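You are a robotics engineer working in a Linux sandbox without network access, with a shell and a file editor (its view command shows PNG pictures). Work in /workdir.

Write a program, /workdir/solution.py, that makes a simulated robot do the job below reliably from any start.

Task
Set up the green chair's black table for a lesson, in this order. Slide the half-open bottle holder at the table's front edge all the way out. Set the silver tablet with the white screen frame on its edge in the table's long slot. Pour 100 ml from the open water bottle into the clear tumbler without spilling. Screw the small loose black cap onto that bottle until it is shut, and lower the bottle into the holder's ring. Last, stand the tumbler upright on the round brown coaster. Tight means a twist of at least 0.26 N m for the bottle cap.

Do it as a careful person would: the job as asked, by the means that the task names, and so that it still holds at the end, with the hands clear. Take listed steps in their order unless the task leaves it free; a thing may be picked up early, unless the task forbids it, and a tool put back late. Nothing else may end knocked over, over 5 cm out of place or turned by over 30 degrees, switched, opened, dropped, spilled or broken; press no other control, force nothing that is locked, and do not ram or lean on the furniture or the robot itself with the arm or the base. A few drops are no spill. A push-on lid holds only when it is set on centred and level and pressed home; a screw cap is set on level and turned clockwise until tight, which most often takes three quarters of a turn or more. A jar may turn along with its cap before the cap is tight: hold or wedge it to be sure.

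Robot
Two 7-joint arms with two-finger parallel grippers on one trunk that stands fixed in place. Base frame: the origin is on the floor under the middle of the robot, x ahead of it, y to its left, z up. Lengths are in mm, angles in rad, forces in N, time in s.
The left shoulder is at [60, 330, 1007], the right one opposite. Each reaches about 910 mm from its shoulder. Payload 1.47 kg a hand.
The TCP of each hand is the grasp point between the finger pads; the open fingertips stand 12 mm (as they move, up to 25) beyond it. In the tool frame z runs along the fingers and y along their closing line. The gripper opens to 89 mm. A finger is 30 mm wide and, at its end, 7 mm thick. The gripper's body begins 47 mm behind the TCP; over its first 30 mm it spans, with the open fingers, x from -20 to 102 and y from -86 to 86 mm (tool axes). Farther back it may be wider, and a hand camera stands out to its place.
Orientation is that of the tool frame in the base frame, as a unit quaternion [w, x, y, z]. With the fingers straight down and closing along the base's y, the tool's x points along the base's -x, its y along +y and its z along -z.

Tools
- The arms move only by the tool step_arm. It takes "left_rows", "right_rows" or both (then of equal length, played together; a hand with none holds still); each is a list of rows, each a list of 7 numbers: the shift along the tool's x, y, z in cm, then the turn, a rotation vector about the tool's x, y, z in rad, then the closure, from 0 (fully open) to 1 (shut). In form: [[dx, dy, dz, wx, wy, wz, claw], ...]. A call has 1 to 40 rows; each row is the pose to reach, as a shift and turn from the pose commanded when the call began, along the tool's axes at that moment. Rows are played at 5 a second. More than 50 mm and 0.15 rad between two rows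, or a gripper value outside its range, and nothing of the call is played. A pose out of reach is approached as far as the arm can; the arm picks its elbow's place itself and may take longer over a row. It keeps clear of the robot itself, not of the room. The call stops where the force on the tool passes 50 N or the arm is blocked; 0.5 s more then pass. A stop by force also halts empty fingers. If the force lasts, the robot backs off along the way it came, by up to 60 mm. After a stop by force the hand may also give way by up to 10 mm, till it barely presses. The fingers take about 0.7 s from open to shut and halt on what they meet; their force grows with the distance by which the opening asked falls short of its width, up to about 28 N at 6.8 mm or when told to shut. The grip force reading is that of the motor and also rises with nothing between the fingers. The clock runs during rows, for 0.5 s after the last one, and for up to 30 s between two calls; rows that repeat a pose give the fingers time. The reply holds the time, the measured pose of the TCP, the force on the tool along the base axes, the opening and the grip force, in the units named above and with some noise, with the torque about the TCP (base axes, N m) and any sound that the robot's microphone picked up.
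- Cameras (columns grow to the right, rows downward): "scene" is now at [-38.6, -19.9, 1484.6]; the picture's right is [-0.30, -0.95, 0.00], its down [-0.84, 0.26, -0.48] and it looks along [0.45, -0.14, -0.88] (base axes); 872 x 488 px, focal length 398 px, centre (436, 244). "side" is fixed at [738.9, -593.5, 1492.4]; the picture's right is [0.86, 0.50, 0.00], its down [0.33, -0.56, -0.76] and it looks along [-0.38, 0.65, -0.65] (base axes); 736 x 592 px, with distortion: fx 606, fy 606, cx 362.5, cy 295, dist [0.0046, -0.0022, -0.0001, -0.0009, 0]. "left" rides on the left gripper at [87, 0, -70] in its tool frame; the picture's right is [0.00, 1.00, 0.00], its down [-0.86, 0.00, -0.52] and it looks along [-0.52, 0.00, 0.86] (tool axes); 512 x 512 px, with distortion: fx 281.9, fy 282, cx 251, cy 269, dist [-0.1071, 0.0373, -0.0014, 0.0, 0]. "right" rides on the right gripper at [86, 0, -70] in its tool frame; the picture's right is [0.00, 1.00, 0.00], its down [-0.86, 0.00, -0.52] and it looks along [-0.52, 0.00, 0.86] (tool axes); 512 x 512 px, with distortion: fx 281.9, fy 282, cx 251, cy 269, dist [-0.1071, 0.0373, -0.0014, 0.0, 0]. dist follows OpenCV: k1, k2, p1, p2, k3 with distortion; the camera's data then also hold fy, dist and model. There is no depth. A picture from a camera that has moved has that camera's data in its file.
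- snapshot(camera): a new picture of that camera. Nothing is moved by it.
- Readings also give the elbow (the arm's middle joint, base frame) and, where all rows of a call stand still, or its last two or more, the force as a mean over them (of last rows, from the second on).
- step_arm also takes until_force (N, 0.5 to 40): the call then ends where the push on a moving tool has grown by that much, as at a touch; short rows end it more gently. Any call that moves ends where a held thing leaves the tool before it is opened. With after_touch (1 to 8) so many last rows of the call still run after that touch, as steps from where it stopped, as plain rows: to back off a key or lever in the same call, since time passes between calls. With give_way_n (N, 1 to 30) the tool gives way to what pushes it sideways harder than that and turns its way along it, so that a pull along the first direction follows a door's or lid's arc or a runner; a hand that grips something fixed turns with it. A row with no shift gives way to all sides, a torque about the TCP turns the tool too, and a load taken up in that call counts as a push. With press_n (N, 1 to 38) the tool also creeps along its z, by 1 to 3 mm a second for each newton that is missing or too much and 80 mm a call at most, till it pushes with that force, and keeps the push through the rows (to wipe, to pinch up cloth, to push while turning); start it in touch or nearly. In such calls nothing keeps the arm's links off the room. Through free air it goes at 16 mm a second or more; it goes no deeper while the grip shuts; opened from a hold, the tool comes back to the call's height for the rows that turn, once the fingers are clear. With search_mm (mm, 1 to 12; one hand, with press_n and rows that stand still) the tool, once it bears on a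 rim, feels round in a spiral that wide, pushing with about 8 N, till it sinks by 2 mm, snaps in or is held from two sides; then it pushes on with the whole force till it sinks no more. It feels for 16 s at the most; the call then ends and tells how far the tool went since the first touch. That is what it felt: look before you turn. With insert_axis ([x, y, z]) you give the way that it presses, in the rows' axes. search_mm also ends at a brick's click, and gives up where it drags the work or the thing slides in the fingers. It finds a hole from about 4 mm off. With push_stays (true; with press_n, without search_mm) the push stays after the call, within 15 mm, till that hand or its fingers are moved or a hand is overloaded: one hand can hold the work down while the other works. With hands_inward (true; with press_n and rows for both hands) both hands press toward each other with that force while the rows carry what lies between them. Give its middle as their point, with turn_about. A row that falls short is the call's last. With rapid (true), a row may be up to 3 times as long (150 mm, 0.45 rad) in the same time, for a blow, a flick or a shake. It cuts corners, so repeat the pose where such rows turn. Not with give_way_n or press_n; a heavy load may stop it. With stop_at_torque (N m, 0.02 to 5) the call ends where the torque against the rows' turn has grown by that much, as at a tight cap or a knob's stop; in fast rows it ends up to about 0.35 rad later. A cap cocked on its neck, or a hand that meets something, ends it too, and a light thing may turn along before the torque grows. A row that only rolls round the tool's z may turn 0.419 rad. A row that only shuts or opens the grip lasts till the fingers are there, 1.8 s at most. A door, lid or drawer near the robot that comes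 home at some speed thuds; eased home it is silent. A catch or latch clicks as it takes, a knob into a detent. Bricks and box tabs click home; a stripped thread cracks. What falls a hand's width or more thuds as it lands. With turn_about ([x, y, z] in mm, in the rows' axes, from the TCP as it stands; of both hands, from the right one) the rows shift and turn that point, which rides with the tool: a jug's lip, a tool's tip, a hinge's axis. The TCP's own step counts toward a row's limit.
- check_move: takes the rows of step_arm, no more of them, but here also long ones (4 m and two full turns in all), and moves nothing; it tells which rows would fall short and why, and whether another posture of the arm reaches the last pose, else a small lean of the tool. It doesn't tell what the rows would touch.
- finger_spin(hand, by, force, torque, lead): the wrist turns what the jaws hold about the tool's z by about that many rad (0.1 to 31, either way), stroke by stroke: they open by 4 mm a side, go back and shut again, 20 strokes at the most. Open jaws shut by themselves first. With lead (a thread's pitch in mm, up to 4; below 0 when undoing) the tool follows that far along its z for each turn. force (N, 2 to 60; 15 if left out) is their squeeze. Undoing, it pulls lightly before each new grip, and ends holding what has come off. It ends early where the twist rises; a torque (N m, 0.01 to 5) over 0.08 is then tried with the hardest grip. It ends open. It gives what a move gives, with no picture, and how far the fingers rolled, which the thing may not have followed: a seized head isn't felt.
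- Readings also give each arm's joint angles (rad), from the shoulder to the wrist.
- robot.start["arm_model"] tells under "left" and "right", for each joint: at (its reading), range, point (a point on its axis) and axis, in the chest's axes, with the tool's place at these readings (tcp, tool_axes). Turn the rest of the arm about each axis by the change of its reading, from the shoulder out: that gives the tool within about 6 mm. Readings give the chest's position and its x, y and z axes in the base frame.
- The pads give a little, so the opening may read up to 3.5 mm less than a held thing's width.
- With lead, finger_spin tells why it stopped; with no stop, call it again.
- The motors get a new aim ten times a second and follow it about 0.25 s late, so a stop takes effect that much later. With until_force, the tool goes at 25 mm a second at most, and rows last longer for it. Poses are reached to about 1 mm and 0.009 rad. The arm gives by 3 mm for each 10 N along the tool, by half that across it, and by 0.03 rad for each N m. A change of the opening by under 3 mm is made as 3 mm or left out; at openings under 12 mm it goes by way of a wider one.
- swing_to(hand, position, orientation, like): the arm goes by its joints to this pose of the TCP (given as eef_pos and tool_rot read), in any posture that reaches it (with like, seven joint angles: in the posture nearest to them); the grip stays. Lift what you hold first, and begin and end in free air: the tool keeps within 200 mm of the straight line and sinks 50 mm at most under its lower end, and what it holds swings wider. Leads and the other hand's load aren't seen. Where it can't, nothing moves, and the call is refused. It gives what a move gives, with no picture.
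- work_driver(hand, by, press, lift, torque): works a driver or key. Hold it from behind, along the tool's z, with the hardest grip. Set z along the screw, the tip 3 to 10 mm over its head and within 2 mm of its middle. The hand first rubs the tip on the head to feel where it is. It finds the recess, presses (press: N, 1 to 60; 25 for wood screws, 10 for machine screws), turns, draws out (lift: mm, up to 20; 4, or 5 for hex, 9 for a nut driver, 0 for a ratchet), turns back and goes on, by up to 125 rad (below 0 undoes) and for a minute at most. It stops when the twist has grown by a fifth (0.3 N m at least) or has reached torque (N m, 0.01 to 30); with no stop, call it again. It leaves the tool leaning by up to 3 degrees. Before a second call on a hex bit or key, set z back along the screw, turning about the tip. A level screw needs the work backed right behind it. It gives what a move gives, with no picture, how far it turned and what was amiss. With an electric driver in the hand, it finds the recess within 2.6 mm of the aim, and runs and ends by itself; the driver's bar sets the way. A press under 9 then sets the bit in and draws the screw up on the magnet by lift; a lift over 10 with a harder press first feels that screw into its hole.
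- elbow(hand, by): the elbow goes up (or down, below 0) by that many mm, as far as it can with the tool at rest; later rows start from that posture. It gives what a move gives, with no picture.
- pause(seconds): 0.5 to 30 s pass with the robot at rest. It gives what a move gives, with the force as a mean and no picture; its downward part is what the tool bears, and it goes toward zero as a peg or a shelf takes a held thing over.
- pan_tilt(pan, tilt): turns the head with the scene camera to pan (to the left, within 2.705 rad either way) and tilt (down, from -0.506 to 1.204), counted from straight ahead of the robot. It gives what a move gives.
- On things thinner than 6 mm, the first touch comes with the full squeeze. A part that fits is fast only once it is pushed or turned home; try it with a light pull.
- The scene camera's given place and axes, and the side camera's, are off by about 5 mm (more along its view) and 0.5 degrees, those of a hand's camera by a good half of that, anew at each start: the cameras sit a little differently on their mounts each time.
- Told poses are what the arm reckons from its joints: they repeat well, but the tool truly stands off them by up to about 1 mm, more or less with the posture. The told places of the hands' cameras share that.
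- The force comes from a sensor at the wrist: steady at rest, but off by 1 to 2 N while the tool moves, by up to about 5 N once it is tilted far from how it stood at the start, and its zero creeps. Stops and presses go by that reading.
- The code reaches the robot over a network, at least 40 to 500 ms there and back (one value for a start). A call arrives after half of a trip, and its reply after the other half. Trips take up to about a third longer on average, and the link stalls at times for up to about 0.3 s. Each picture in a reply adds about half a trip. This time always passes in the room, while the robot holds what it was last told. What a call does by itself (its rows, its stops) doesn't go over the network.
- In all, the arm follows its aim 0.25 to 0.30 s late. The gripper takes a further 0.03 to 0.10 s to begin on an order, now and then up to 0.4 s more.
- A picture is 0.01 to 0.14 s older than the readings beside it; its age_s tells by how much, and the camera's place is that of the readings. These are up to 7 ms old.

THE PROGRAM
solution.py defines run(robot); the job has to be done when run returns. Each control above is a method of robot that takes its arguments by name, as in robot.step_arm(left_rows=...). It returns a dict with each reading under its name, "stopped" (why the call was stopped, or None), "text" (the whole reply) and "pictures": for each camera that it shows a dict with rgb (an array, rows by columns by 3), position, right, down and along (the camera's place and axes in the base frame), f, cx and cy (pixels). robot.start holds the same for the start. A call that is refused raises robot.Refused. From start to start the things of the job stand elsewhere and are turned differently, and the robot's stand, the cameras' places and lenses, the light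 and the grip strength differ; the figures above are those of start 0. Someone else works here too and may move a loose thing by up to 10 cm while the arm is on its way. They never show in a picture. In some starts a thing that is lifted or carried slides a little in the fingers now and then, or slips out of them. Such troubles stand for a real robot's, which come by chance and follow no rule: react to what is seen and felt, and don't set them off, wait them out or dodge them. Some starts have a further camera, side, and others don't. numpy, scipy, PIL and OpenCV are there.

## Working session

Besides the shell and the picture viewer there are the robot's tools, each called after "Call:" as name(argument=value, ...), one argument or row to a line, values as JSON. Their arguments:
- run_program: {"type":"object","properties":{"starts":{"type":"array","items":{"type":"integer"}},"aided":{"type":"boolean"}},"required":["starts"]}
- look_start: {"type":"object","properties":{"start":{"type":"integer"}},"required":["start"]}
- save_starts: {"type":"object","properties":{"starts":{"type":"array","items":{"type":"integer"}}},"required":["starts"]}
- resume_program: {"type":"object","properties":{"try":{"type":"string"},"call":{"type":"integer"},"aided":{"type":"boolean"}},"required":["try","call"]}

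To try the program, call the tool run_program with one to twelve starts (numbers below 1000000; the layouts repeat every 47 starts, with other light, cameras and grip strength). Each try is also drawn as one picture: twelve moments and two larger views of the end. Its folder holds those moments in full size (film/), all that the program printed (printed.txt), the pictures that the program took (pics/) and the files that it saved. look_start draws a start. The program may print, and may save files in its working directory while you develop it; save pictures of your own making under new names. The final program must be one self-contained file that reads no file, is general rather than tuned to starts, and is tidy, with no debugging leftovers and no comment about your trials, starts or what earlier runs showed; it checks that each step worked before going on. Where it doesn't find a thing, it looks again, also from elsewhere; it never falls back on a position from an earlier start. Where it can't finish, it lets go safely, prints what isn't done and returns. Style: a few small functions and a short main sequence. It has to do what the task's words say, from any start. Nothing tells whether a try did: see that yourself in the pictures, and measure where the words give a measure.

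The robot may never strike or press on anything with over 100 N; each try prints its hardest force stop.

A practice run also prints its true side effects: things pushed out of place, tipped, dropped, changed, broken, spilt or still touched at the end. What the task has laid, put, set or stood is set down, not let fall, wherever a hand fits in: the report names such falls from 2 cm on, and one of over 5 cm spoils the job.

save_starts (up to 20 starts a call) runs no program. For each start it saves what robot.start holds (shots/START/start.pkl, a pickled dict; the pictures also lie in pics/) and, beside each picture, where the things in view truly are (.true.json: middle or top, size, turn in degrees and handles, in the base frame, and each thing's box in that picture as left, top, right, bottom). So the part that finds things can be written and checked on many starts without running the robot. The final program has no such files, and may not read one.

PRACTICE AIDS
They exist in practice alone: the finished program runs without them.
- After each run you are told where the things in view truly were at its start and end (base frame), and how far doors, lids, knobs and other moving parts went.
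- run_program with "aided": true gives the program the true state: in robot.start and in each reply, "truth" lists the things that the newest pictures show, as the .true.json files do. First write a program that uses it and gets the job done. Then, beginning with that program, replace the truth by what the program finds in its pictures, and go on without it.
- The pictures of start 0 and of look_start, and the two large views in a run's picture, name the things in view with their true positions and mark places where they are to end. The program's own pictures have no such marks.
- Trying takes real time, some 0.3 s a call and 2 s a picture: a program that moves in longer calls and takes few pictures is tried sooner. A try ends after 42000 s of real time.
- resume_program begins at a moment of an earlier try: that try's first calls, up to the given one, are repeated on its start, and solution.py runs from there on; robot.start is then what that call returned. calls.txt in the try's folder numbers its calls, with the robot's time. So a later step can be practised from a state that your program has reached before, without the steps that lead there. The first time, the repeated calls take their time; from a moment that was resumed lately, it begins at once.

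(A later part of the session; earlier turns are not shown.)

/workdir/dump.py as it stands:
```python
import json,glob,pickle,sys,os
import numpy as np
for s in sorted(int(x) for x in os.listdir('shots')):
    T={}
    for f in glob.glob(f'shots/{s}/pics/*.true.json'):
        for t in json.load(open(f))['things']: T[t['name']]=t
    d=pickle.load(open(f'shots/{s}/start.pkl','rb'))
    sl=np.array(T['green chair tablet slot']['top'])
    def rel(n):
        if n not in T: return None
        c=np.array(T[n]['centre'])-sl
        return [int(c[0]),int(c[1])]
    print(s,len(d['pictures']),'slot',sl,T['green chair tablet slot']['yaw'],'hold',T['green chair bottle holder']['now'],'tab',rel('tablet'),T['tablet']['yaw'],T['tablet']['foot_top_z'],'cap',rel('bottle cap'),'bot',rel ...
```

```bash
cd /workdir; ls -R runs | head -40; cut -c1-400 runs/003_start0/printed.txt | head -90; cat runs/003_start0/calls.txt
```

```text
runs:
003_start0

runs/003_start0:
calls.txt
film
film.png
pics
printed.txt
solution.py

runs/003_start0/film:
00_0s.png
01_5s.png
02_11s.png
03_11s.png
04_23s.png
05_34s.png
06_45s.png
07_56s.png
08_67s.png
09_67s.png
10_78s.png
11_80s.png

runs/003_start0/pics:
000_left.json
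000_left.png
000_right.json
000_right.png
000_scene.json
000_scene.png
000_side.json
000_side.png
002_left.json
002_left.png
No module named 'lib0'
['Refused', 'start']
0.9190073013305664 time: 1.1
left_eef_pos: [330.8, 209.2, 1148.6]
left_tool_rot: [0.0, 0.0, 1.0, 0.001]
left_ft_force: [0.1, 0.0, 0.1]
left_ft_torque: [0.01, 0.0, 0.0]
left_width: 88.8
left_finger_force: 0.0
left_joint angles: [1.152, -0.66, -0.442, 2.018, -0.271, 1.73, -2.389]
left_elbow: [23.1, 469.0, 1268.0]
right_eef_pos: [363.6, -143.9, 1185.0]
right_tool_rot: [0.0, 0.0, 1.0, -0.003]
right_ft_force: [0.0, 0.0, 0.1]
right_ft_torque: [0.01, -0.01, 0.0]
right_width: 88.8
right_finger_force: 0.1
right_joint angles: [1.138, -0.372, -0.424, 1.737, -0.157, 1.749, -2.428]
right_elbow: [54.0, -395.0, 1296.9]
left joints allow a turn about the tool's z of: [1.92, -6.283]
chest position: [-0.0, 0.0, 1007.1]
chest axes: [[1.0, 0.0, 0.0], [0.0, 1.0, 0.0], [0.0, 0.0, 1.0]]
head pan, tilt: [-0.304, 1.075] ['stopped', 'text', 'time', 'left_eef_pos', 'left_tool_rot', 'left_ft_force', 'left_ft_torque', 'left_width', 'left_finger_force', 'left_joint angles', 'left_elbow', 'right_eef_pos', 'right_tool_rot', 'right_ft_force', 'right_ft_torque', 'right_width', 'right_finger_force', 'right_joint angles', 'right_elbow', "left joints allow a turn about the tool's z of", 'chest
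1.081437349319458 taken ['stopped', 'text', 'taken', 'truth', 'pictures'] ['left']
time: 3.4
left_eef_pos: [330.6, 209.1, 1148.7]
left_tool_rot: [0.0, 0.0, 1.0, 0.001]
left_ft_force: [-0.1, 0.3, 0.0]
left_mean force: [-0.09, 0.08, -0.02]
left_ft_torque: [-0.04, -0.01, 0.0]
left_width: 88.8
left_finger_force: 0.1
left_joint angles: [1.154, -0.66, -0.44, 2.018, -0.271, 1.731, -2.389]
left_elbow: [23.1, 469.0, 1268.0]
right_eef_pos: [363.6, -143.8, 1185.0]
right_tool_rot: [0.0, 0.0, 1.0, -0.003]
right_ft_force: [0.1, 0.0, -0.1]
right_mean force: [0.03, 0.0, 0.0]
right_ft_torque: [0.0, 0.01, 0.0]
right_width: 88.8
right_finger_force: 0.2
right_joint angles: [1.138, -0.372, -0.424, 1.737, -0.157, 1.749, -2.428]
right_elbow: [54.0, -395.0, 1296.9]
chest position: [-0.0, 0.0, 1007.1]
chest axes: [[1.0, 0.0, 0.0], [0.0, 1.0, 0.0], [0.0, 0.0, 1.0]]
head pan, tilt: [-0.304, 1.075]
1.47 3.4 [-0.1, 0.3, 0.0] [-0.04, -0.01, 0.0] [0.1, 0.0, -0.1] [0.0, 0.01, 0.0]
1.33 5.3 [-0.1, 0.1, 0.2] [-0.02, -0.02, 0.01] [-0.1, 0.1, 0.0] [-0.02, -0.01, 0.0]
1.68 7.1 [-0.2, 0.0, -0.1] [0.0, -0.03, 0.0] [0.0, -0.1, 0.0] [0.02, 0.0, 0.0]
1.27 8.9 [0.0, 0.2, -0.1] [-0.03, 0.0, 0.0] [0.0, 0.1, 0.2] [-0.01, 0.0, 0.0]
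1.42 10.8 [0.1, -0.2, 0.0] [0.03, 0.01, 0.0] [0.1, -0.1, -0.1] [0.01, 0.01, 0.0]
1.49 12.6 [0.2, 0.2, -0.1] [-0.03, 0.02, 0.01] [0.0, 0.0, 0.1] [0.0, 0.01, 0.0]
6.65 23.4 [-0.2, 0.3, 0.0] [-0.04, -0.05, 0.01] [-0.2, 0.1, 0.1] [-0.02, -0.03, 0.0]
7.28 34.2 [-0.1, 0.1, -0.1] [-0.02, -0.02, 0.01] [0.0, 0.0, 0.0] [-0.01, 0.01, 0.0]
6.73 45.1 [0.2, 0.1, -0.1] [-0.02, 0.02, 0.01] [0.0, -0.1, 0.1] [0.01, 0.0, 0.0]
6.72 55.9 [0.2, 0.0, -0.1] [-0.01, 0.02, -0.01] [-0.1, 0.2, 0.0] [-0.03, -0.01, 0.0]
6.58 66.8 [0.0, -0.2, -0.3] [0.03, -0.01, 0.01] [0.2, 0.0, -0.1] [0.0, 0.02, -0.01]
6.62 77.6 [0.0, 0.0, -0.4] [0.01, -0.02, 0.01] [0.0, 0.0, -0.1] [0.0, 0.0, 0.0]
{'stopped': None, 'text': 'left hand would fall short: row 1 (row 1: the arm is stretched; short by 221.0 mm and 0.0 rad; no clear posture reaches the last pose from here)', 'left hand would fall short': 'row 1 (row 1: the arm is stretched; short by 221.0 mm and 0.0 rad; no clear posture reaches the last pose from here)', 'truth': [{'name': 'green chair bottle holder', 'centre': [301.0, 164.0, 759
time: 79.4
left_eef_pos: [330.6, 209.1, 1148.8]
left_tool_rot: [0.0, 0.0, 1.0, 0.001]
left_ft_force: [0.0, 0.0, -0.2]
left_ft_torque: [0.0, -0.01, 0.01]
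left_width: 88.8
left_finger_force: 0.0
left_joint angles: [1.154, -0.66, -0.44, 2.018, -0.271, 1.731, -2.389]
left_elbow: [23.1, 469.0, 1268.0]
right_eef_pos: [363.6, -143.8, 1185.0]
right_tool_rot: [0.0, 0.0, 1.0, -0.003]
right_ft_force: [0.0, 0.0, -0.1]
right_ft_torque: [0.0, 0.01, 0.0]
right_width: 88.8
right_finger_force: 0.0
right_joint angles: [1.138, -0.372, -0.424, 1.735, -0.157, 1.749, -2.428]
right_elbow: [54.0, -395.0, 1296.9]
chest position: [-0.0, 0.0, 1007.1]
chest axes: [[1.0, 0.0, 0.0], [0.0, 1.0, 0.0], [0.0, 0.0, 1.0]]
head pan, tilt: [-0.002, 0.901] []
1 1.1 s step_arm
2 1.4 s snapshot
3 3.4 s pause
4 5.3 s pause
5 7.1 s pause
6 8.9 s pause
7 10.8 s pause
8 12.6 s pause
9 23.4 s pause
10 34.2 s pause
11 45.1 s pause
12 55.9 s pause
13 66.8 s pause
14 77.6 s pause
15 77.9 s check_move
16 79.4 s pan_tilt
```

```bash
cd /workdir
cat > lib0.py <<'EOF'
import numpy as np, cv2, time, json, pickle, glob
from scipy.spatial.transform import Rotation as Rot
def quat2R(q): return Rot.from_quat([q[1],q[2],q[3],q[0]]).as_matrix()
def R2quat(R):
    q=Rot.from_matrix(R).as_quat(); return [float(q[3]),float(q[0]),float(q[1]),float(q[2])]
def rv(v): return Rot.from_rotvec(v).as_matrix()
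def toolR(az,pitch,roll=0):
    """fingers point along azimuth az, pitch below horizontal (deg); camera up at roll 0"""
    a,p=np.radians([az,pitch])
    z=np.array([np.cos(a)*np.cos(p),np.sin(a)*np.cos(p),-np.sin(p)])
    y=np.array([np.sin(a),-np.cos(a),0])
    x=np.cross(y,z)
    return np.c_[x,y,z]@rv([0,0,np.radians(roll)])
CAM_P=np.array([86.5,0,-70]); CAM_A=np.array([-.5175,0,.8557])
def cam_pose(target,dist,az,pitch,roll=0):
    """tool pose whose camera looks at target along (az,pitch)"""
    R=toolR(az,pitch,roll)@rv([0,np.arcsin(.5175),0])
    a=R@CAM_A
    return np.asarray(target,float)-a*dist-R@CAM_P,R
class Kin:
    def __init__(s,m,chest=(0,0,1007)):
        s.at=np.array(m['at']); s.lo,s.hi=np.array(m['range']).T
        s.pt=np.array(m['point'])+chest; s.ax=np.array(m['axis']); s.ax/=np.linalg.norm(s.ax,axis=1)[:,None]
        s.tcp=np.array(m['tcp'])+chest; s.R0=np.array(m['tool_axes']).T
    def fk(s,q):
        R=np.eye(3); t=np.zeros(3); P=[];A=[]
        for i in range(7):
            P.append(R@s.pt[i]+t); A.append(R@s.ax[i])
            Ri=cv2.Rodrigues(s.ax[i]*(q[i]-s.at[i]))[0]
            t=t+R@(s.pt[i]-Ri@s.pt[i]); R=R@Ri
        return R@s.tcp+t,R@s.R0,np.array(P),np.array(A)
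    def ik(s,p,R,q0,qpref=None,n=100):
        q=np.array(q0,float)
        for i in range(n):
            t,Rt,P,A=s.fk(q)
            e=np.r_[(p-t)/300,cv2.Rodrigues(R@Rt.T)[0].ravel()]
            J=np.r_[np.cross(A,t-P).T/300,A.T]
            Ji=J.T@np.linalg.inv(J@J.T+1e-3*np.eye(6))
            dq=Ji@e
            if qpref is not None and i<n-15: dq+=(np.eye(7)-Ji@J)@(qpref-q)*.3
            dq*=min(1,.3/(np.abs(dq).max()+1e-9))
            q=np.clip(q+dq,s.lo+.03,s.hi-.03)
            if np.abs(dq).max()<1e-4: break
        t,Rt,_,_=s.fk(q)
        return q,np.linalg.norm(p-t)+300*np.linalg.norm(cv2.Rodrigues(R@Rt.T)[0])
class Bot:
    def __init__(s,robot):
        s.r=robot; s.last=dict(robot.start); s.claw={h:(0 if s.last[h+'_width']>85 else 1) for h in('left','right')}
        m=robot.start.get('arm_model') or pickle.load(open('/workdir/shots/0/start.pkl','rb'))['arm_model']
        s.kin={h:Kin(m[h]) for h in('left','right')}
    def call(s,name,**kw):
        r=getattr(s.r,name)(**kw); s.last.update(r); return r
    def pose(s,h): return np.array(s.last[h+'_eef_pos']),quat2R(s.last[h+'_tool_rot'])
    def q(s,h): return np.array(s.last[h+'_joint angles'])
    def show(s,h,tag=''):
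        l=s.last; print(tag,h,'t',l['time'],l[h+'_eef_pos'],l[h+'_tool_rot'],'F',l[h+'_ft_force'],'T',l[h+'_ft_torque'],'w',l[h+'_width'],l[h+'_finger_force'],'q',np.round(s.q(h),2).tolist(),'el',l[h+'_elbow'],l['stopped'])
    def path(s,h,poses,claw=None,**kw):
        if claw is not None: s.claw[h]=claw
        for i in range(0,len(poses),40):
            p0,R0=s.pose(h)
            rows=[[*(R0.T@(p-p0)/10).tolist(),*Rot.from_matrix(R0.T@R).as_rotvec().tolist(),s.claw[h]] for p,R in poses[i:i+40]]
            r=s.call('step_arm',**{h+'_rows':rows},**kw)
            if r['stopped']: break
        return r
    def move(s,h,p=None,R=None,claw=None,v=30,w=.12,**kw):
        p0,R0=s.pose(h); p=p0 if p is None else np.asarray(p,float); R=R0 if R is None else R
        d=Rot.from_matrix(R0.T@R).as_rotvec()
        n=int(max(1,np.ceil(np.linalg.norm(p-p0)/v),np.ceil(np.linalg.norm(d)/w)))
        return s.path(h,[(p0+(p-p0)*k/n,R0@rv(d*k/n)) for k in range(1,n+1)],claw,**kw)
    def rel(s,h,d,**kw): return s.move(h,s.pose(h)[0]+d,**kw)
    def grip(s,h,c): 
        s.claw[h]=c; return s.call('step_arm',**{h+'_rows':[[0,0,0,0,0,0,c]]*2})
    def swing(s,h,p,R,like=None):
        kw={} if like is None else dict(like=[float(x) for x in like])
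        return s.call('swing_to',hand=h,position=[float(x) for x in p],orientation=R2quat(R),**kw)
    def snap(s,c):
        r=s.r.snapshot(camera=c); s.truth={t['name']:t for t in r.get('truth',[])}; return r['pictures'][c]
def load_pic(path):
    j=json.load(open(path[:-4]+'.json')); j={k:(np.array(v) if isinstance(v,list) else v) for k,v in j.items()}
    j['rgb']=cv2.imread(path)[:,:,::-1].copy(); return j
def project(pic,P):
    P=np.asarray(P,float)-pic['position']; z=P@pic['along']; x=P@pic['right']/z; y=P@pic['down']/z
    if 'dist' in pic:
        k1,k2,p1,p2,k3=pic['dist']; r2=x*x+y*y; g=1+k1*r2+k2*r2*r2+k3*r2**3
        x,y=x*g+2*p1*x*y+p2*(r2+2*x*x),y*g+p1*(r2+2*y*y)+2*p2*x*y
    return np.stack([pic['cx']+pic['f']*x,pic['cy']+pic.get('fy',pic['f'])*y],-1)
def ray(pic,uv):
    uv=np.asarray(uv,float); K=np.array([[pic['f'],0,pic['cx']],[0,pic.get('fy',pic['f']),pic['cy']],[0,0,1]])
    n=cv2.undistortPoints(uv.reshape(-1,1,2),K,np.asarray(pic.get('dist',np.zeros(5)),float)).reshape(uv.shape)
    return pic['along']+n[...,:1]*pic['right']+n[...,1:]*pic['down']
def on_plane(pic,uv,z):
    d=ray(pic,uv); return pic['position']+d*((z-pic['position'][2])/d[...,2:])
def sample(pic,P):
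    uv=project(pic,P).astype(np.float32); return cv2.remap(pic['rgb'],uv[...,0],uv[...,1],cv2.INTER_CUBIC)
def ortho(pic,x0,x1,y0,y1,z,res=1):
    X,Y=np.meshgrid(np.arange(x0,x1,res),np.arange(y0,y1,res),indexing='ij'); return sample(pic,np.dstack([X,Y,X*0+z]))
EOF
cat > sheet.py <<'EOF'
import sys,cv2,numpy as np
# sheet.py cols cell gamma files... -> v/a.png
cols,cell,g=int(sys.argv[1]),int(sys.argv[2]),float(sys.argv[3]); ims=[]
for f in sys.argv[4:]:
    i=cv2.imread(f); s=cell/max(i.shape[:2]); i=cv2.resize(i,None,fx=s,fy=s,interpolation=cv2.INTER_AREA if s<1 else cv2.INTER_CUBIC)
    i=(255*(i/255.)**g).astype(np.uint8); c=np.zeros((cell,cell,3),np.uint8); c[:i.shape[0],:i.shape[1]]=i[:cell,:cell]
    cv2.putText(c,f.split('/')[-1][:-4],(4,14),0,.5,(0,255,255),1); ims.append(c)
while len(ims)%cols: ims.append(ims[0]*0)
cv2.imwrite('/workdir/v/a.png',np.vstack([np.hstack(ims[i:i+cols]) for i in range(0,len(ims),cols)]))
EOF
cat > solution.py <<'EOF'
import sys; sys.path.insert(0,'/workdir')
from lib0 import *
def run(robot):
    b=Bot(robot)
    def look(h,t,d,az,p,roll=0):
        P,R=cam_pose(t,d,az,p,roll)
        try: b.swing(h,P,R)
        except robot.Refused as e: print('refused',e); return
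        b.show(h); b.snap(h)
    b.swing('left',[350,400,1100],toolR(180,90)); b.show('left')
    # gripper from the side
    b.swing('right',[400,0,1100],toolR(90,0,90)); b.show('right')
    b.call('pan_tilt',pan=-0.2,tilt=0.75); b.snap('scene'); b.snap('side')
    b.swing('right',[400,0,1100],toolR(90,0,0)); b.show('right'); b.snap('scene'); b.snap('side')
    b.grip('right',1); b.snap('scene'); b.snap('right'); b.grip('right',0)
    look('right',[489,46,850],260,90,35)
    look('right',[452,-220,775],260,180,80)
    look('right',[290,100,760],260,180,80)
    b.swing('right',[400,-350,1100],toolR(180,90))
    look('left',[470,150,775],260,180,80)
    look('left',[605,143,815],240,-90,45)
    look('left',[605,143,815],220,-70,20)
    look('left',[489,46,855],300,-70,20)
    look('left',[290,164,750],220,-90,45)
EOF
```

```text
(no output)
```

Call:
run_program(
  starts=[0],
)

```text
start 0: the program ran to its end; ended at 42 s after 29 calls; force stops 0; side effects: bottle/cap on the floor; spilled 161 ml or g; chair holder was not taken as far as it goes; something was spilt; picture: runs/004_start0/film.png
truly, at the start (base frame, mm): green chair bottle holder middle [301.0, 164.0, 759.0], slid to 60.0 (shut 0.0, open 102.0); tablet middle [452.0, -170.0, 775.0], turned -180.0 degrees; green chair tablet slot top [315.0, -85.0, 757.0], turned -89.0 degrees; water bottle middle [489.0, 46.0, 857.0], turned -97.0 degrees; tumbler middle [605.0, 143.0, 816.0], turned 125.0 degrees; green chair bottle holder ring top [276.0, 164.0, 710.0], turned -89.0 degrees; coaster middle [653.0, -83.0, 773.0], turned -95.0 degrees; bottle cap middle [470.0, 150.0, 777.0], turned -90.0 degrees; green chair holder stirrup middle [294.0, 164.0, 724.0], turned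 to -37.1 degrees (shut -90.0, open 0.0)
truly, at the end (base frame, mm): green chair bottle holder middle [301.0, 164.0, 759.0], slid to 60.0 (shut 0.0, open 102.0); tablet middle [452.0, -170.0, 775.0], turned -180.0 degrees; green chair tablet slot top [315.0, -85.0, 757.0], turned -89.0 degrees; water bottle middle [413.0, 136.0, 804.0], turned -145.0 degrees; tumbler middle [605.0, 143.0, 816.0], turned 125.0 degrees; green chair bottle holder ring top [276.0, 164.0, 710.0], turned -89.0 degrees; coaster middle [653.0, -83.0, 773.0], turned -95.0 degrees; green chair table middle [498.0, -21.0, 761.0], turned to -0.0 degrees (shut 0.0, open 268.0)
truly, parts that move: green chair bottle holder slides from 0 (shut) to 102 (open) mm: 60 at the start, 60 to 60 on the way, 60 at the end; green chair holder stirrup turns from -90 (shut) to 0 (open) degrees: -37.1 at the start, -37.1 to -37 on the way, -37 at the end; green chair table turns from 0 (shut) to 268 (open) degrees: -0 at the start, -0 to -0 on the way, -0 at the end; green chair table bracket turns from 0 (shut) to -100 (open) degrees: 0 at the start, 0 to 0 on the way, 0 at the end
 left t 2.1 [350.6, 399.1, 1099.9] [-0.001, 0.0, 1.0, 0.0] F [0.2, -0.3, 0.0] T [0.05, 0.03, 0.0] w 88.8 0.0 q [1.0, -0.95, -0.68, 2.15, -0.55, 1.78, -2.71] el [-26.9, 528.0, 1211.0] None
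 right t 5.2 [399.9, 0.0, 1100.0] [0.707, -0.707, 0.0, 0.002] F [0.2, 0.0, -0.2] T [0.04, 0.0, 0.04] w 88.8 0.0 q [0.7, -0.26, -0.38, 2.49, 1.71, 1.26, -0.71] el [49.9, -363.9, 1303.1] None
 right t 10.7 [399.8, -0.3, 1100.2] [-0.499, 0.5, 0.501, 0.5] F [0.1, 0.0, -0.4] T [0.07, 0.0, 0.02] w 88.8 0.1 q [0.52, -0.26, -0.22, 2.5, 1.73, 1.29, -2.28] el [44.1, -351.9, 1303.0] None
 right t 18.1 [489.5, -103.5, 908.1] [-0.484, 0.516, 0.516, 0.482] F [0.0, 0.2, -0.3] T [0.04, 0.0, 0.01] w 88.8 0.1 q [-0.14, 0.4, 0.11, 2.24, 1.48, 1.5, -2.64] el [223.1, -347.2, 1256.0] None
 right t 21.6 [516.2, -220.1, 921.4] [-0.352, 0.002, 0.936, 0.001] F [0.3, 0.2, 0.0] T [-0.02, 0.04, 0.02] w 88.8 0.1 q [-0.34, 0.83, 0.83, 1.25, -0.26, 1.95, -2.65] el [299.1, -373.9, 1179.3] None
 right t 23.9 [354.1, 100.0, 906.4] [-0.351, 0.0, 0.936, -0.001] F [0.6, -0.3, -0.4] T [0.03, 0.12, -0.02] w 88.8 0.0 q [0.16, 0.85, 0.91, 1.39, -0.04, 1.59, -2.13] el [292.1, -251.9, 1176.0] None
 left t 31.2 [533.5, 149.2, 921.9] [-0.35, -0.001, 0.937, 0.002] F [-0.1, 0.0, -0.2] T [0.0, -0.01, 0.01] w 88.8 0.0 q [-0.14, 0.97, 0.84, 0.99, -0.29, 2.03, -2.54] el [325.2, 328.1, 1142.9] None
 left t 33.8 [605.0, 265.1, 884.7] [-0.437, -0.556, 0.556, -0.436] F [0.0, -0.3, 0.0] T [0.02, 0.01, 0.01] w 88.8 0.1 q [-1.0, 0.96, 0.91, 1.74, 0.62, 1.19, -2.16] el [234.0, 526.1, 1148.8] None
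 left t 36.0 [563.5, 256.4, 819.1] [0.444, 0.52, -0.361, 0.634] F [-0.1, 0.4, -0.5] T [-0.03, 0.01, 0.01] w 88.8 0.0 q [-1.26, 1.31, 0.94, 2.04, 0.92, 1.0, -2.66] el [188.0, 595.1, 1053.0] None
 left t 39.0 [422.2, 230.6, 886.4] [0.441, 0.52, -0.364, 0.634] F [0.0, 0.5, -0.4] T [-0.01, 0.01, -0.01] w 88.8 0.0 q [-1.69, 1.06, 1.09, 2.6, 0.97, 0.95, -2.77] el [75.2, 599.9, 1130.2] None
 left t 41.2 [291.0, 272.6, 804.4] [0.436, 0.558, -0.555, 0.437] F [0.3, 0.2, -0.4] T [-0.05, 0.02, -0.01] w 88.8 0.1 q [-1.78, 0.67, 1.0, 2.71, 0.47, 1.04, -2.63] el [60.0, 540.1, 1218.0] None
```

```bash
cd /workdir; ls runs/004_start0/pics/*.png; python3 sheet.py 3 600 0.8 $(ls runs/004_start0/pics/*.png | grep -v 000_ | grep -E 'left|right')
```

```text
runs/004_start0/pics/000_left.png
runs/004_start0/pics/000_right.png
runs/004_start0/pics/000_scene.png
runs/004_start0/pics/000_side.png
runs/004_start0/pics/005_scene.png
runs/004_start0/pics/006_side.png
runs/004_start0/pics/008_scene.png
runs/004_start0/pics/009_side.png
runs/004_start0/pics/011_scene.png
runs/004_start0/pics/012_right.png
runs/004_start0/pics/015_right.png
runs/004_start0/pics/018_right.png
runs/004_start0/pics/020_right.png
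runs/004_start0/pics/024_left.png
runs/004_start0/pics/027_left.png
runs/004_start0/pics/029_left.png
runs/004_start0/pics/032_left.png
runs/004_start0/pics/034_left.png
```

View /workdir/v/a.png

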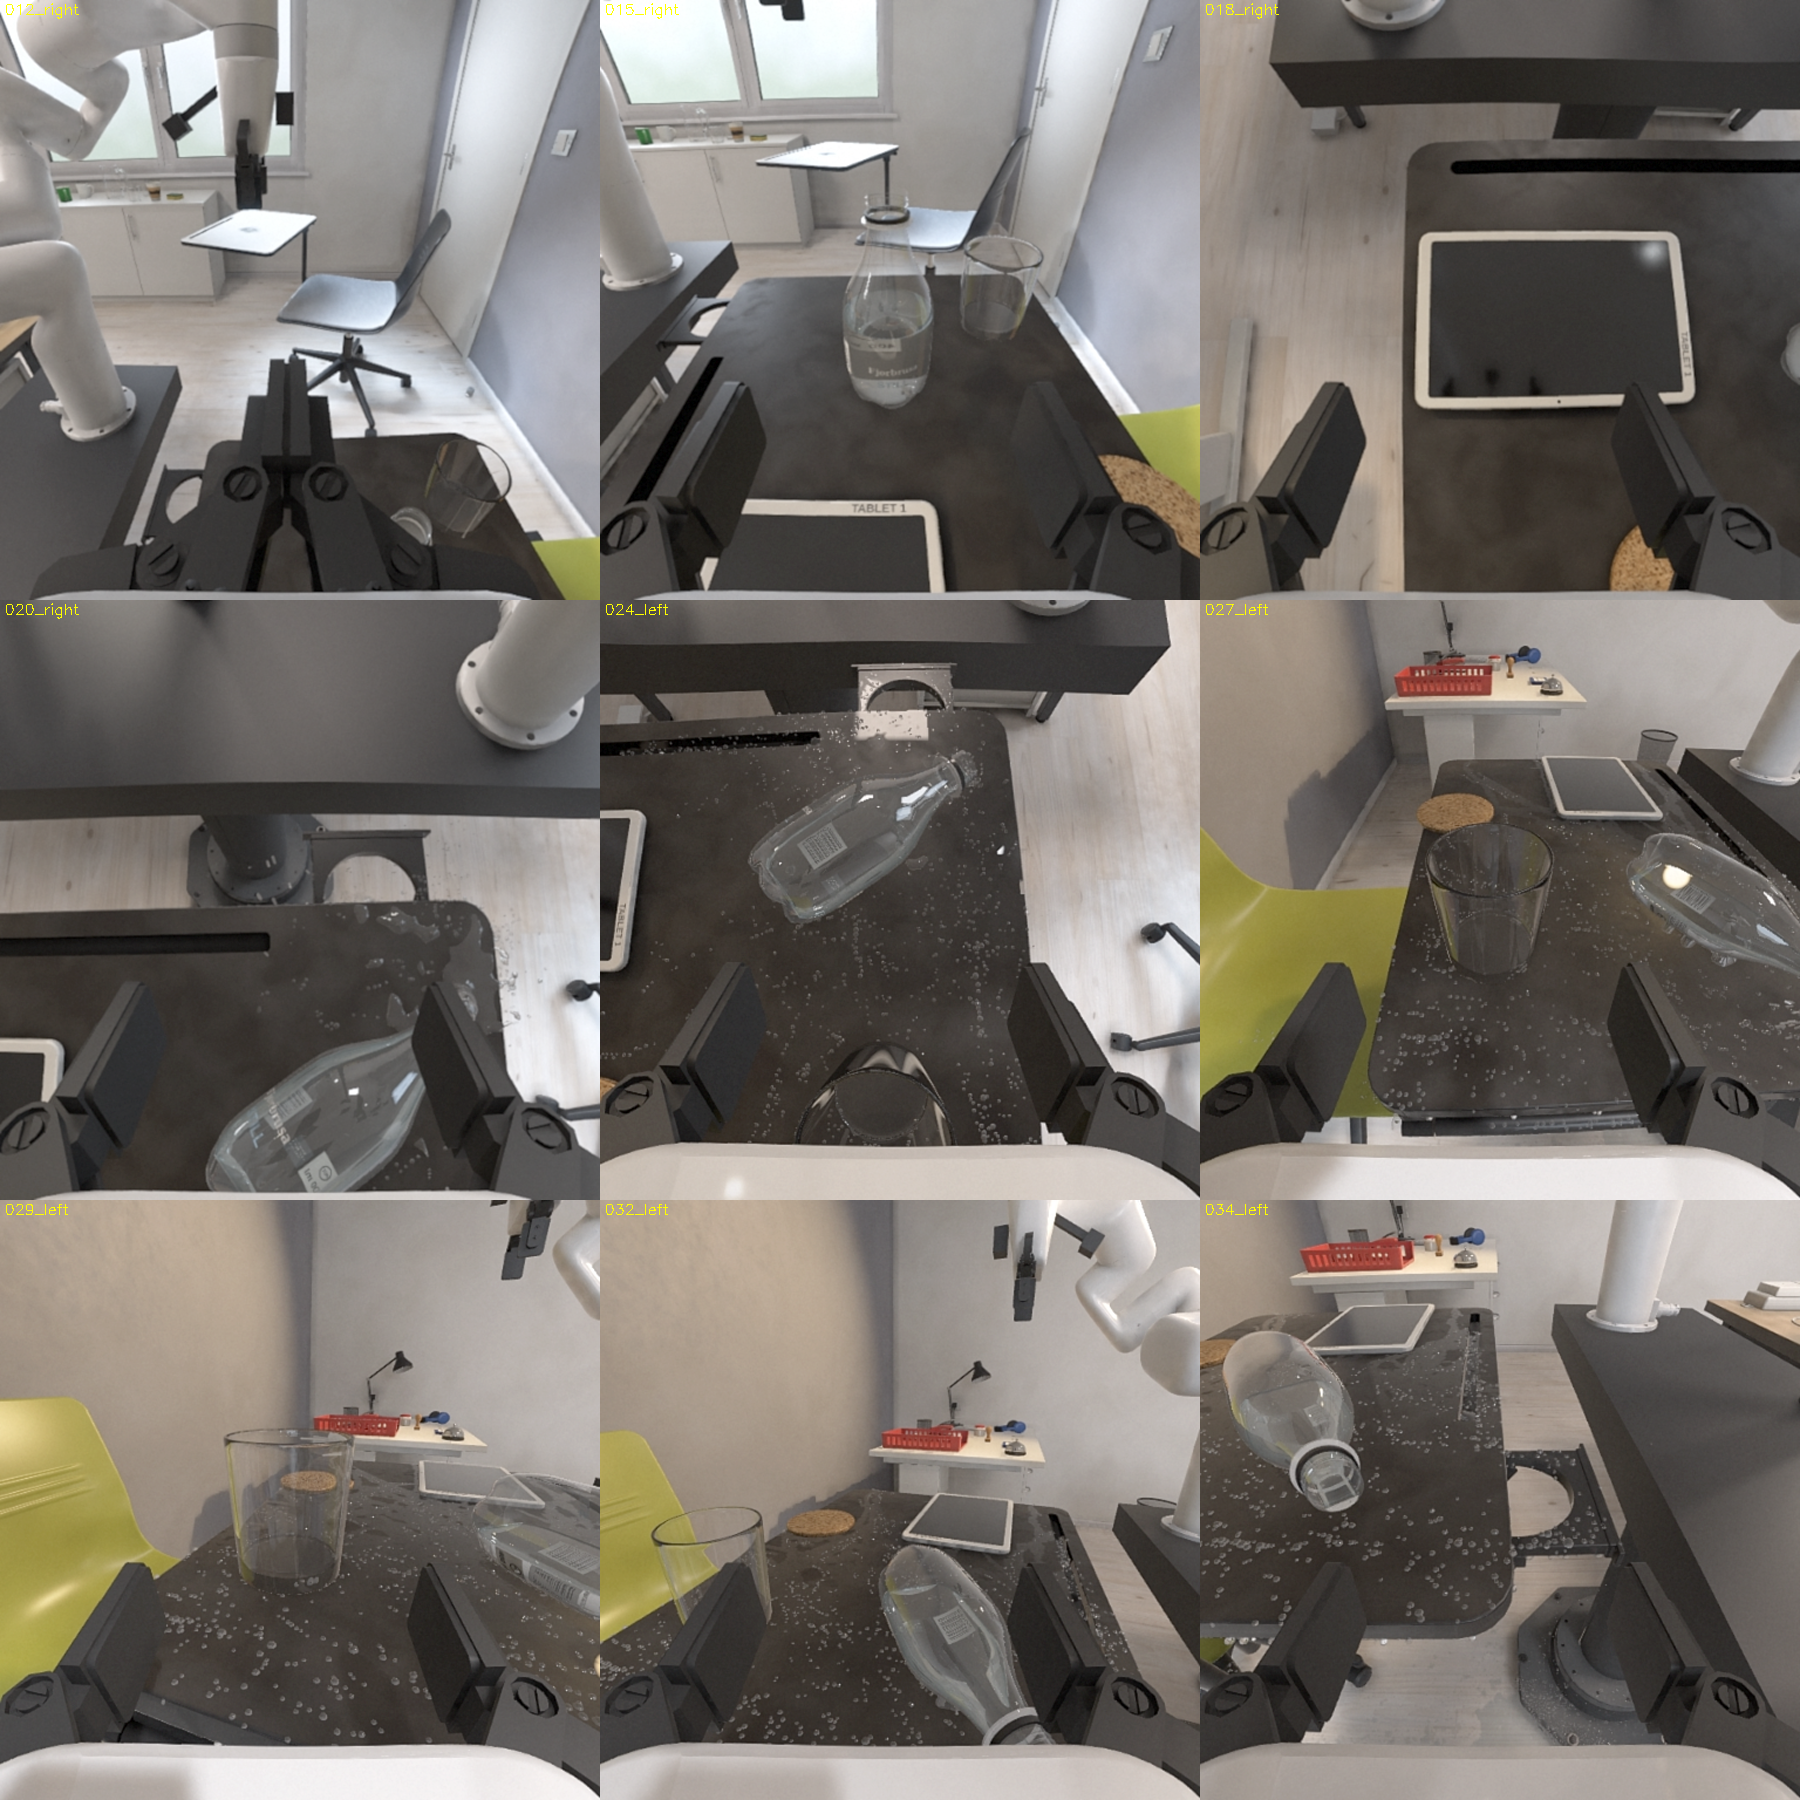

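```bash
cd /workdir; cat > vt.py <<'EOF'
from lib0 import *
def plane_view(pic,o,u,v,ur,vr,res=.5,step=20,g=.8):
    """picture of plane o+a*u+b*v ; a to the right, b up"""
    a=np.arange(*ur,res); b=np.arange(vr[1],vr[0],-res); A,B=np.meshgrid(a,b)
    im=sample(pic,np.array(o,float)+A[...,None]*np.array(u,float)+B[...,None]*np.array(v,float))[:,:,::-1]
    im=(255*(im/255.)**g).astype(np.uint8).copy()
    for t in range(int(np.ceil(ur[0]/step))*step,int(ur[1]),step):
        x=int((t-ur[0])/res); cv2.line(im,(x,0),(x,8),(0,255,255),1); cv2.putText(im,str(t),(x-8,20),0,.35,(0,255,255),1)
        for s in range(int(np.ceil(vr[0]/step))*step,int(vr[1]),step): cv2.circle(im,(x,int((vr[1]-s)/res)),1,(0,0,255),-1)
    for s in range(int(np.ceil(vr[0]/step))*step,int(vr[1]),step):
        y=int((vr[1]-s)/res); cv2.putText(im,str(s),(0,y+4),0,.35,(0,255,255),1)
    return im
def hcat(ims):
    h=max(i.shape[0] for i in ims); return np.hstack([np.pad(i,((0,h-i.shape[0]),(0,4),(0,0))) for i in ims])
def vcat(ims):
    w=max(i.shape[1] for i in ims); return np.vstack([np.pad(i,((0,4),(0,w-i.shape[1]),(0,0))) for i in ims])
def out(im): cv2.imwrite('/workdir/v/a.png',im)
EOF
python3 -c "
from vt import *
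d='runs/004_start0/pics/'
a=plane_view(load_pic(d+'012_right.png'),[350.6,399,1100],[1,0,0],[0,0,1],(-160,120),(-40,300),.45)
b=plane_view(load_pic(d+'005_scene.png'),[400,0,1100],[0,1,0],[0,0,1],(-300,40),(-120,120),.5)
c=plane_view(load_pic(d+'008_scene.png'),[400,0,1100],[0,1,0],[-1,0,0],(-300,40),(-120,120),.5)
e=plane_view(load_pic(d+'015_right.png'),[489,46,770],[1,0,0],[0,0,1],(-60,60),(-30,200),.3,10)
out(hcat([a,vcat([b,c]),e]))
"
```

```text
(no output)
```

View /workdir/v/a.png

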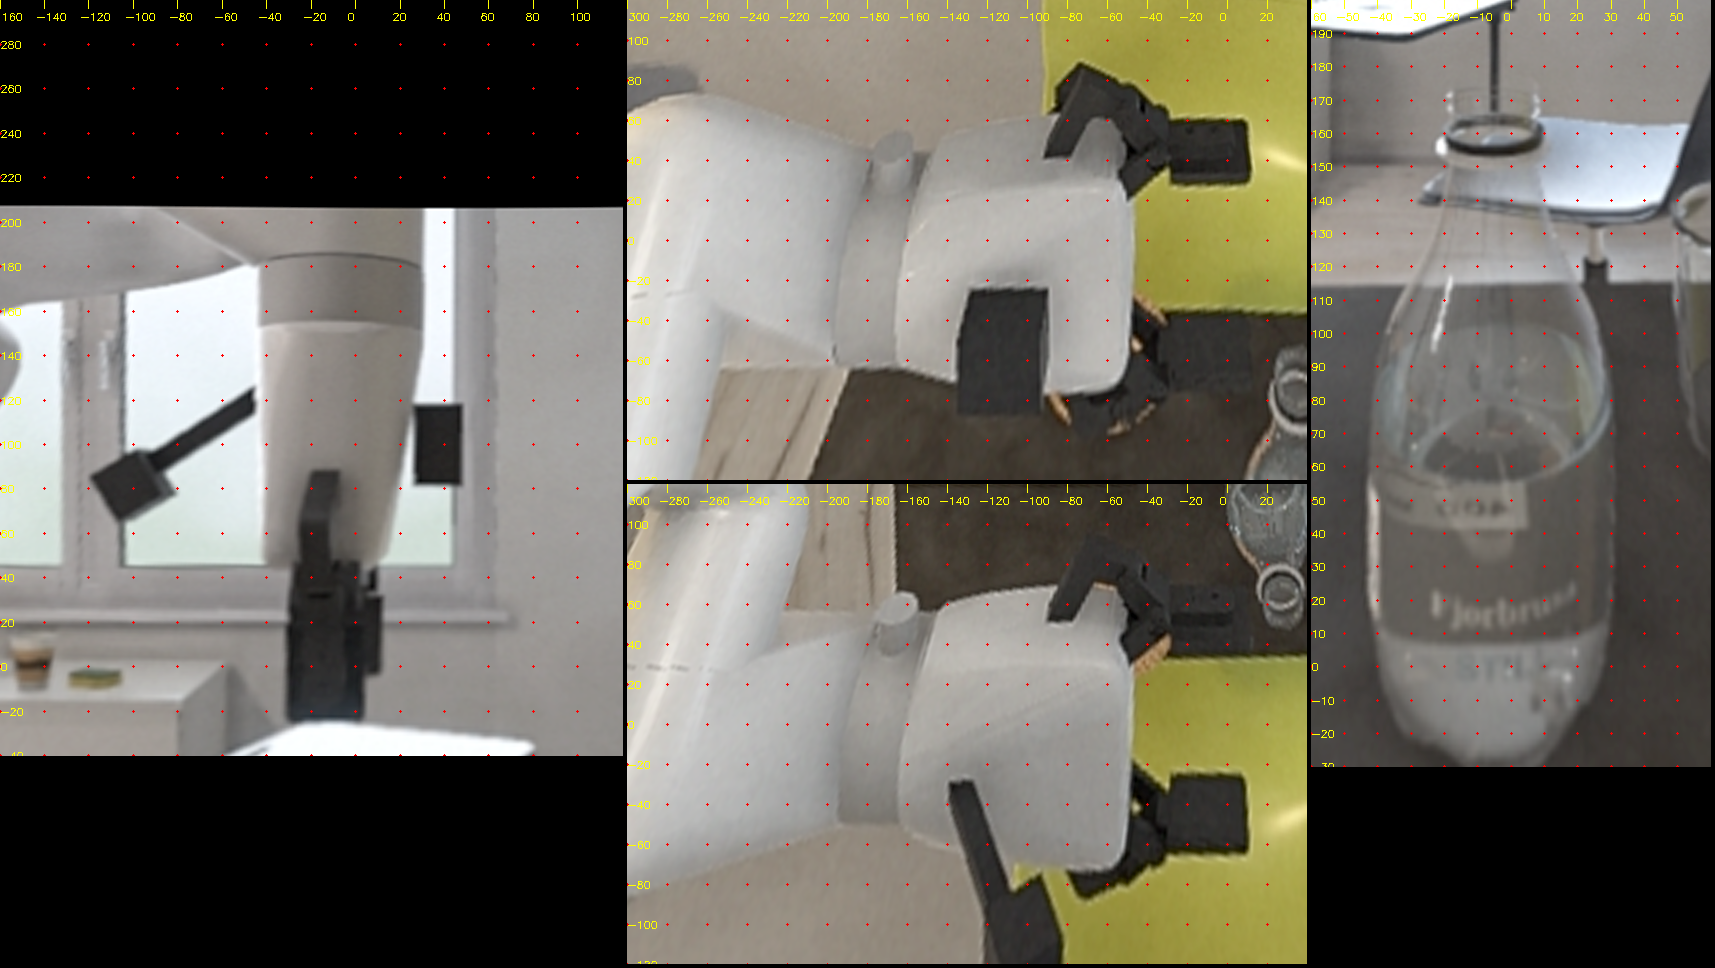

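```bash
cd /workdir
cat > solution.py <<'EOF'
import sys; sys.path.insert(0,'/workdir')
from lib0 import *
def run(robot):
    b=Bot(robot); T={t['name']:t for t in robot.start['truth']}
    S=np.array(T['green chair tablet slot']['top']); S[2]=0
    ring=np.array(T['green chair bottle holder ring']['top'])
    b.swing('left',[300,480,1150],toolR(180,90)); b.show('left')
    h='right'
    b.move(h,[ring[0]-13,ring[1],1050],toolR(180,90),claw=1); b.show(h)
    b.move(h,[ring[0]-13,ring[1],810]); b.show(h); b.snap(h)
    b.move(h,[ring[0]-13,ring[1],768],until_force=8); b.show(h)
    for i in range(4):
        r=b.rel(h,[-17,-.4,0],until_force=20); b.show(h,'pull'); 
        if r['stopped']: break
    print(r['text'])
    b.rel(h,[6,0,0]); b.show(h); b.rel(h,[0,0,250]); b.snap(h); print(b.truth['green chair bottle holder'])
    tab=np.array(T['tablet']['centre'])
    b.move(h,[tab[0],tab[1]+20,1020],toolR(180,90),claw=.3); b.show(h)
    b.move(h,[tab[0],tab[1]+20,815]); b.show(h)
    b.rel(h,[0,0,-30],until_force=4); b.show(h)
    r=b.path(h,[b.pose(h)]*4,press_n=12); b.show(h)
    for i in range(3):
        b.rel(h,[0,-20,0],v=5,press_n=12); b.show(h,'drag')
    b.rel(h,[0,0,150]); b.snap(h); print(b.truth['tablet'])
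EOF
```

```text
(no output)
```

Call:
run_program(
  starts=[0],
  aided=true,
)

```text
start 0: the program ran to its end; ended at 40 s after 21 calls; force stops 0; side effects: none; picture: runs/005_start0/film.png
truly, at the start (base frame, mm): green chair bottle holder middle [301.0, 164.0, 759.0], slid to 60.0 (shut 0.0, open 102.0); tablet middle [452.0, -170.0, 775.0], turned -180.0 degrees; green chair tablet slot top [315.0, -85.0, 757.0], turned -89.0 degrees; water bottle middle [489.0, 46.0, 857.0], turned -97.0 degrees; tumbler middle [605.0, 143.0, 816.0], turned 125.0 degrees; green chair bottle holder ring top [276.0, 164.0, 710.0], turned -89.0 degrees; coaster middle [653.0, -83.0, 773.0], turned -95.0 degrees; bottle cap middle [470.0, 150.0, 777.0], turned -90.0 degrees; green chair holder stirrup middle [294.0, 164.0, 724.0], turned to -37.1 degrees (shut -90.0, open 0.0)
truly, at the end (base frame, mm): green chair bottle holder middle [244.0, 136.0, 759.0], slid to 102.0 (shut 0.0, open 102.0); tablet middle [450.0, -189.0, 775.0], turned -178.0 degrees; green chair tablet slot top [310.0, -109.0, 757.0], turned -86.0 degrees; water bottle middle [479.0, 28.0, 857.0], turned -95.0 degrees; tumbler middle [591.0, 130.0, 816.0], turned 127.0 degrees; green chair bottle holder ring top [219.0, 135.0, 710.0], turned -86.0 degrees; coaster middle [648.0, -94.0, 773.0], turned -92.0 degrees; green chair table middle [490.0, -38.0, 761.0], turned to -0.0 degrees (shut 0.0, open 268.0); bottle cap middle [455.0, 132.0, 777.0], turned -88.0 degrees; green chair table bracket middle [582.0, 144.0, 741.0], turned to -0.2 degrees (shut 0.0, open -100.0); green chair holder stirrup middle [219.0, 135.0, 718.0], turned to -0.0 degrees (shut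 -90.0, open 0.0)
truly, parts that move: green chair bottle holder slides from 0 (shut) to 102 (open) mm: 60 at the start, 60 to 102 on the way, 102 at the end; green chair holder stirrup turns from -90 (shut) to 0 (open) degrees: -37.1 at the start, -37.1 to 0 on the way, -0 at the end; green chair table turns from 0 (shut) to 268 (open) degrees: -0 at the start, -0 to -0 on the way, -0 at the end; green chair table bracket turns from 0 (shut) to -100 (open) degrees: 0 at the start, -0.7 to 0 on the way, -0.2 at the end
right_width: 0.0
right_finger_force: 22.1
right_joint angles: [1.396, 0.445, -0.103, 2.082, 0.068, 0.616, -1.888]
right_elbow: [95.0, -160.0, 1249.0]
right joints allow a turn about the tool's z of: [5.236, -1.92]
chest position: [0.2, 0.0, 1007.1]
chest axes: [[1.0, 0.0, -0.0002], [0.0, 1.0, 0.0], [0.0002, 0.0, 1.0]]
head pan, tilt: [-0.304, 1.075]
 right t 17.6 [200.5, 161.4, 767.6] [0.0, -0.001, 1.0, -0.001] F [2.1, -1.6, 0.1] T [0.02, 0.05, 0.02] w 0.0 18.9 q [1.39, 0.45, -0.1, 2.08, 0.07, 0.62, -1.9] el [97.1, -160.0, 1248.0] None
{'name': 'green chair bottle holder', 'centre': [249.0, 162.0, 759.0], 'handles': [[183.0, 160.0, 751.0]], 'moves': 'slides', 'axis': [-1.0, -0.02, 0.0], 'now': 102.0, 'shut_open': [0.0, 102.0]}
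 right t 24.4 [451.9, -149.7, 1019.7] [0.0, 0.001, 1.0, 0.0] F [0.0, -0.3, -0.2] T [0.04, -0.01, 0.01] w 61.9 0.2 q [1.07, -0.19, -0.59, 2.06, -0.11, 1.24, -2.62] el [80.1, -355.1, 1302.9] None
 right t 26.7 [451.2, -150.9, 814.8] [-0.001, 0.001, 1.0, 0.0] F [0.1, 0.3, 0.0] T [-0.05, 0.02, 0.0] w 61.9 0.0 q [1.01, 0.15, -0.58, 2.38, 0.14, 0.64, -2.81] el [130.9, -270.9, 1290.0] None
 right t 28.6 [451.8, -150.1, 799.7] [-0.001, 0.0, 1.0, 0.0] F [-0.4, -0.3, 0.8] T [-0.01, 0.01, 0.0] w 61.9 0.4 q [1.06, 0.2, -0.62, 2.38, 0.21, 0.61, -2.86] el [136.0, -257.0, 1284.8] stopped in row 1 (right hand): the force on the tool changed by as much as was asked; the commanded pose now lies on the row's line, as far along as the tool got
 right t 31.1 [453.9, -149.2, 798.7] [0.001, 0.002, 1.0, -0.001] F [-0.1, -0.2, 7.7] T [-0.01, 0.11, 0.03] w 63.6 1.4 q [1.06, 0.21, -0.61, 2.37, 0.21, 0.6, -2.86] el [137.0, -254.9, 1284.0] None
drag right t 33.8 [455.2, -169.1, 799.0] [0.003, 0.0, 1.0, 0.003] F [2.7, 0.8, 8.8] T [0.18, 0.07, -0.04] w 63.3 0.1 q [1.02, 0.19, -0.62, 2.4, 0.21, 0.59, -2.91] el [137.0, -264.1, 1287.1] None
drag right t 35.3 [454.2, -175.1, 799.8] [0.003, -0.001, 1.0, 0.004] F [-0.1, 0.1, -0.3] T [0.0, -0.02, 0.01] w 62.4 0.0 q [1.0, 0.17, -0.62, 2.42, 0.19, 0.58, -2.92] el [134.8, -268.1, 1288.1] stopped in row 4 (right hand): the held thing left the tool; the commanded pose is now the measured one
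drag right t 37.8 [458.5, -195.2, 800.1] [0.003, 0.001, 1.0, 0.003] F [0.4, -0.3, 13.9] T [-0.15, 0.24, 0.03] w 58.5 3.8 q [0.97, 0.17, -0.63, 2.43, 0.19, 0.58, -2.95] el [136.9, -273.0, 1289.1] None
{'name': 'tablet', 'centre': [450.0, -189.0, 775.0], 'size': [138.0, 10.0, 213.0], 'yaw': -178.0, 'tilt': 90, 'foot_top_z': [770.0, 780.0]}
```

```bash
cd /workdir; cut -c1-330 runs/005_start0/printed.txt | head -12
```

```text
 left t 1.4 [299.2, 481.0, 1150.1] [0.001, -0.001, 1.0, -0.004] F [0.0, -0.3, -0.1] T [0.05, -0.01, -0.01] w 88.8 0.0 q [0.99, -1.09, -0.64, 1.98, -0.64, 2.06, -2.82] el [-45.9, 548.0, 1180.0] None
 right t 4.7 [263.1, 163.9, 1050.0] [0.001, 0.001, 1.0, -0.001] F [0.2, 0.5, 0.2] T [-0.07, 0.03, 0.0] w 0.0 19.0 q [1.28, 0.19, -0.12, 1.57, 0.02, 1.38, -1.97] el [96.0, -229.1, 1284.9] None
 right t 7.4 [262.8, 164.5, 810.3] [0.0, 0.0, 1.0, 0.0] F [0.4, 0.0, 0.3] T [0.0, 0.06, 0.01] w 0.0 18.6 q [1.29, 0.42, -0.12, 1.96, 0.07, 0.76, -2.01] el [112.0, -169.9, 1253.1] None
 right t 10.4 [263.2, 163.1, 767.6] [0.0, 0.0, 1.0, 0.0] F [0.2, 0.0, 0.2] T [0.0, 0.03, 0.01] w 0.0 19.5 q [1.31, 0.51, -0.13, 1.98, 0.1, 0.66, -2.03] el [115.9, -150.9, 1238.1] None
pull right t 12.0 [246.8, 162.6, 767.7] [0.001, 0.0, 1.0, -0.001] F [2.6, -1.3, -0.1] T [0.02, 0.03, 0.02] w 0.0 21.9 q [1.33, 0.49, -0.12, 2.01, 0.09, 0.65, -2.0] el [110.1, -153.0, 1241.1] None
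pull right t 13.5 [229.8, 162.1, 767.8] [0.0, -0.001, 1.0, 0.0] F [2.4, -1.0, 0.1] T [0.01, 0.03, 0.02] w 0.0 21.8 q [1.35, 0.47, -0.12, 2.04, 0.09, 0.64, -1.96] el [104.9, -155.9, 1244.0] None
pull right t 15.0 [212.4, 162.0, 767.6] [0.001, 0.0, 1.0, 0.0] F [2.3, -0.2, -0.2] T [-0.01, -0.01, 0.01] w 0.0 22.3 q [1.38, 0.46, -0.11, 2.06, 0.08, 0.62, -1.93] el [99.9, -158.0, 1247.0] None
pull right t 16.5 [200.3, 160.9, 767.7] [0.003, 0.003, 1.0, 0.0] F [8.4, -0.8, -0.3] T [-0.02, -0.03, 0.0] w 0.0 22.1 q [1.4, 0.44, -0.1, 2.08, 0.07, 0.62, -1.89] el [95.0, -160.0, 1249.0] None
time: 16.5
left_eef_pos: [300.1, 479.6, 1150.0]
left_tool_rot: [0.0, 0.0, 1.0, -0.001]
left_ft_force: [-0.1, 0.1, -0.2]
```

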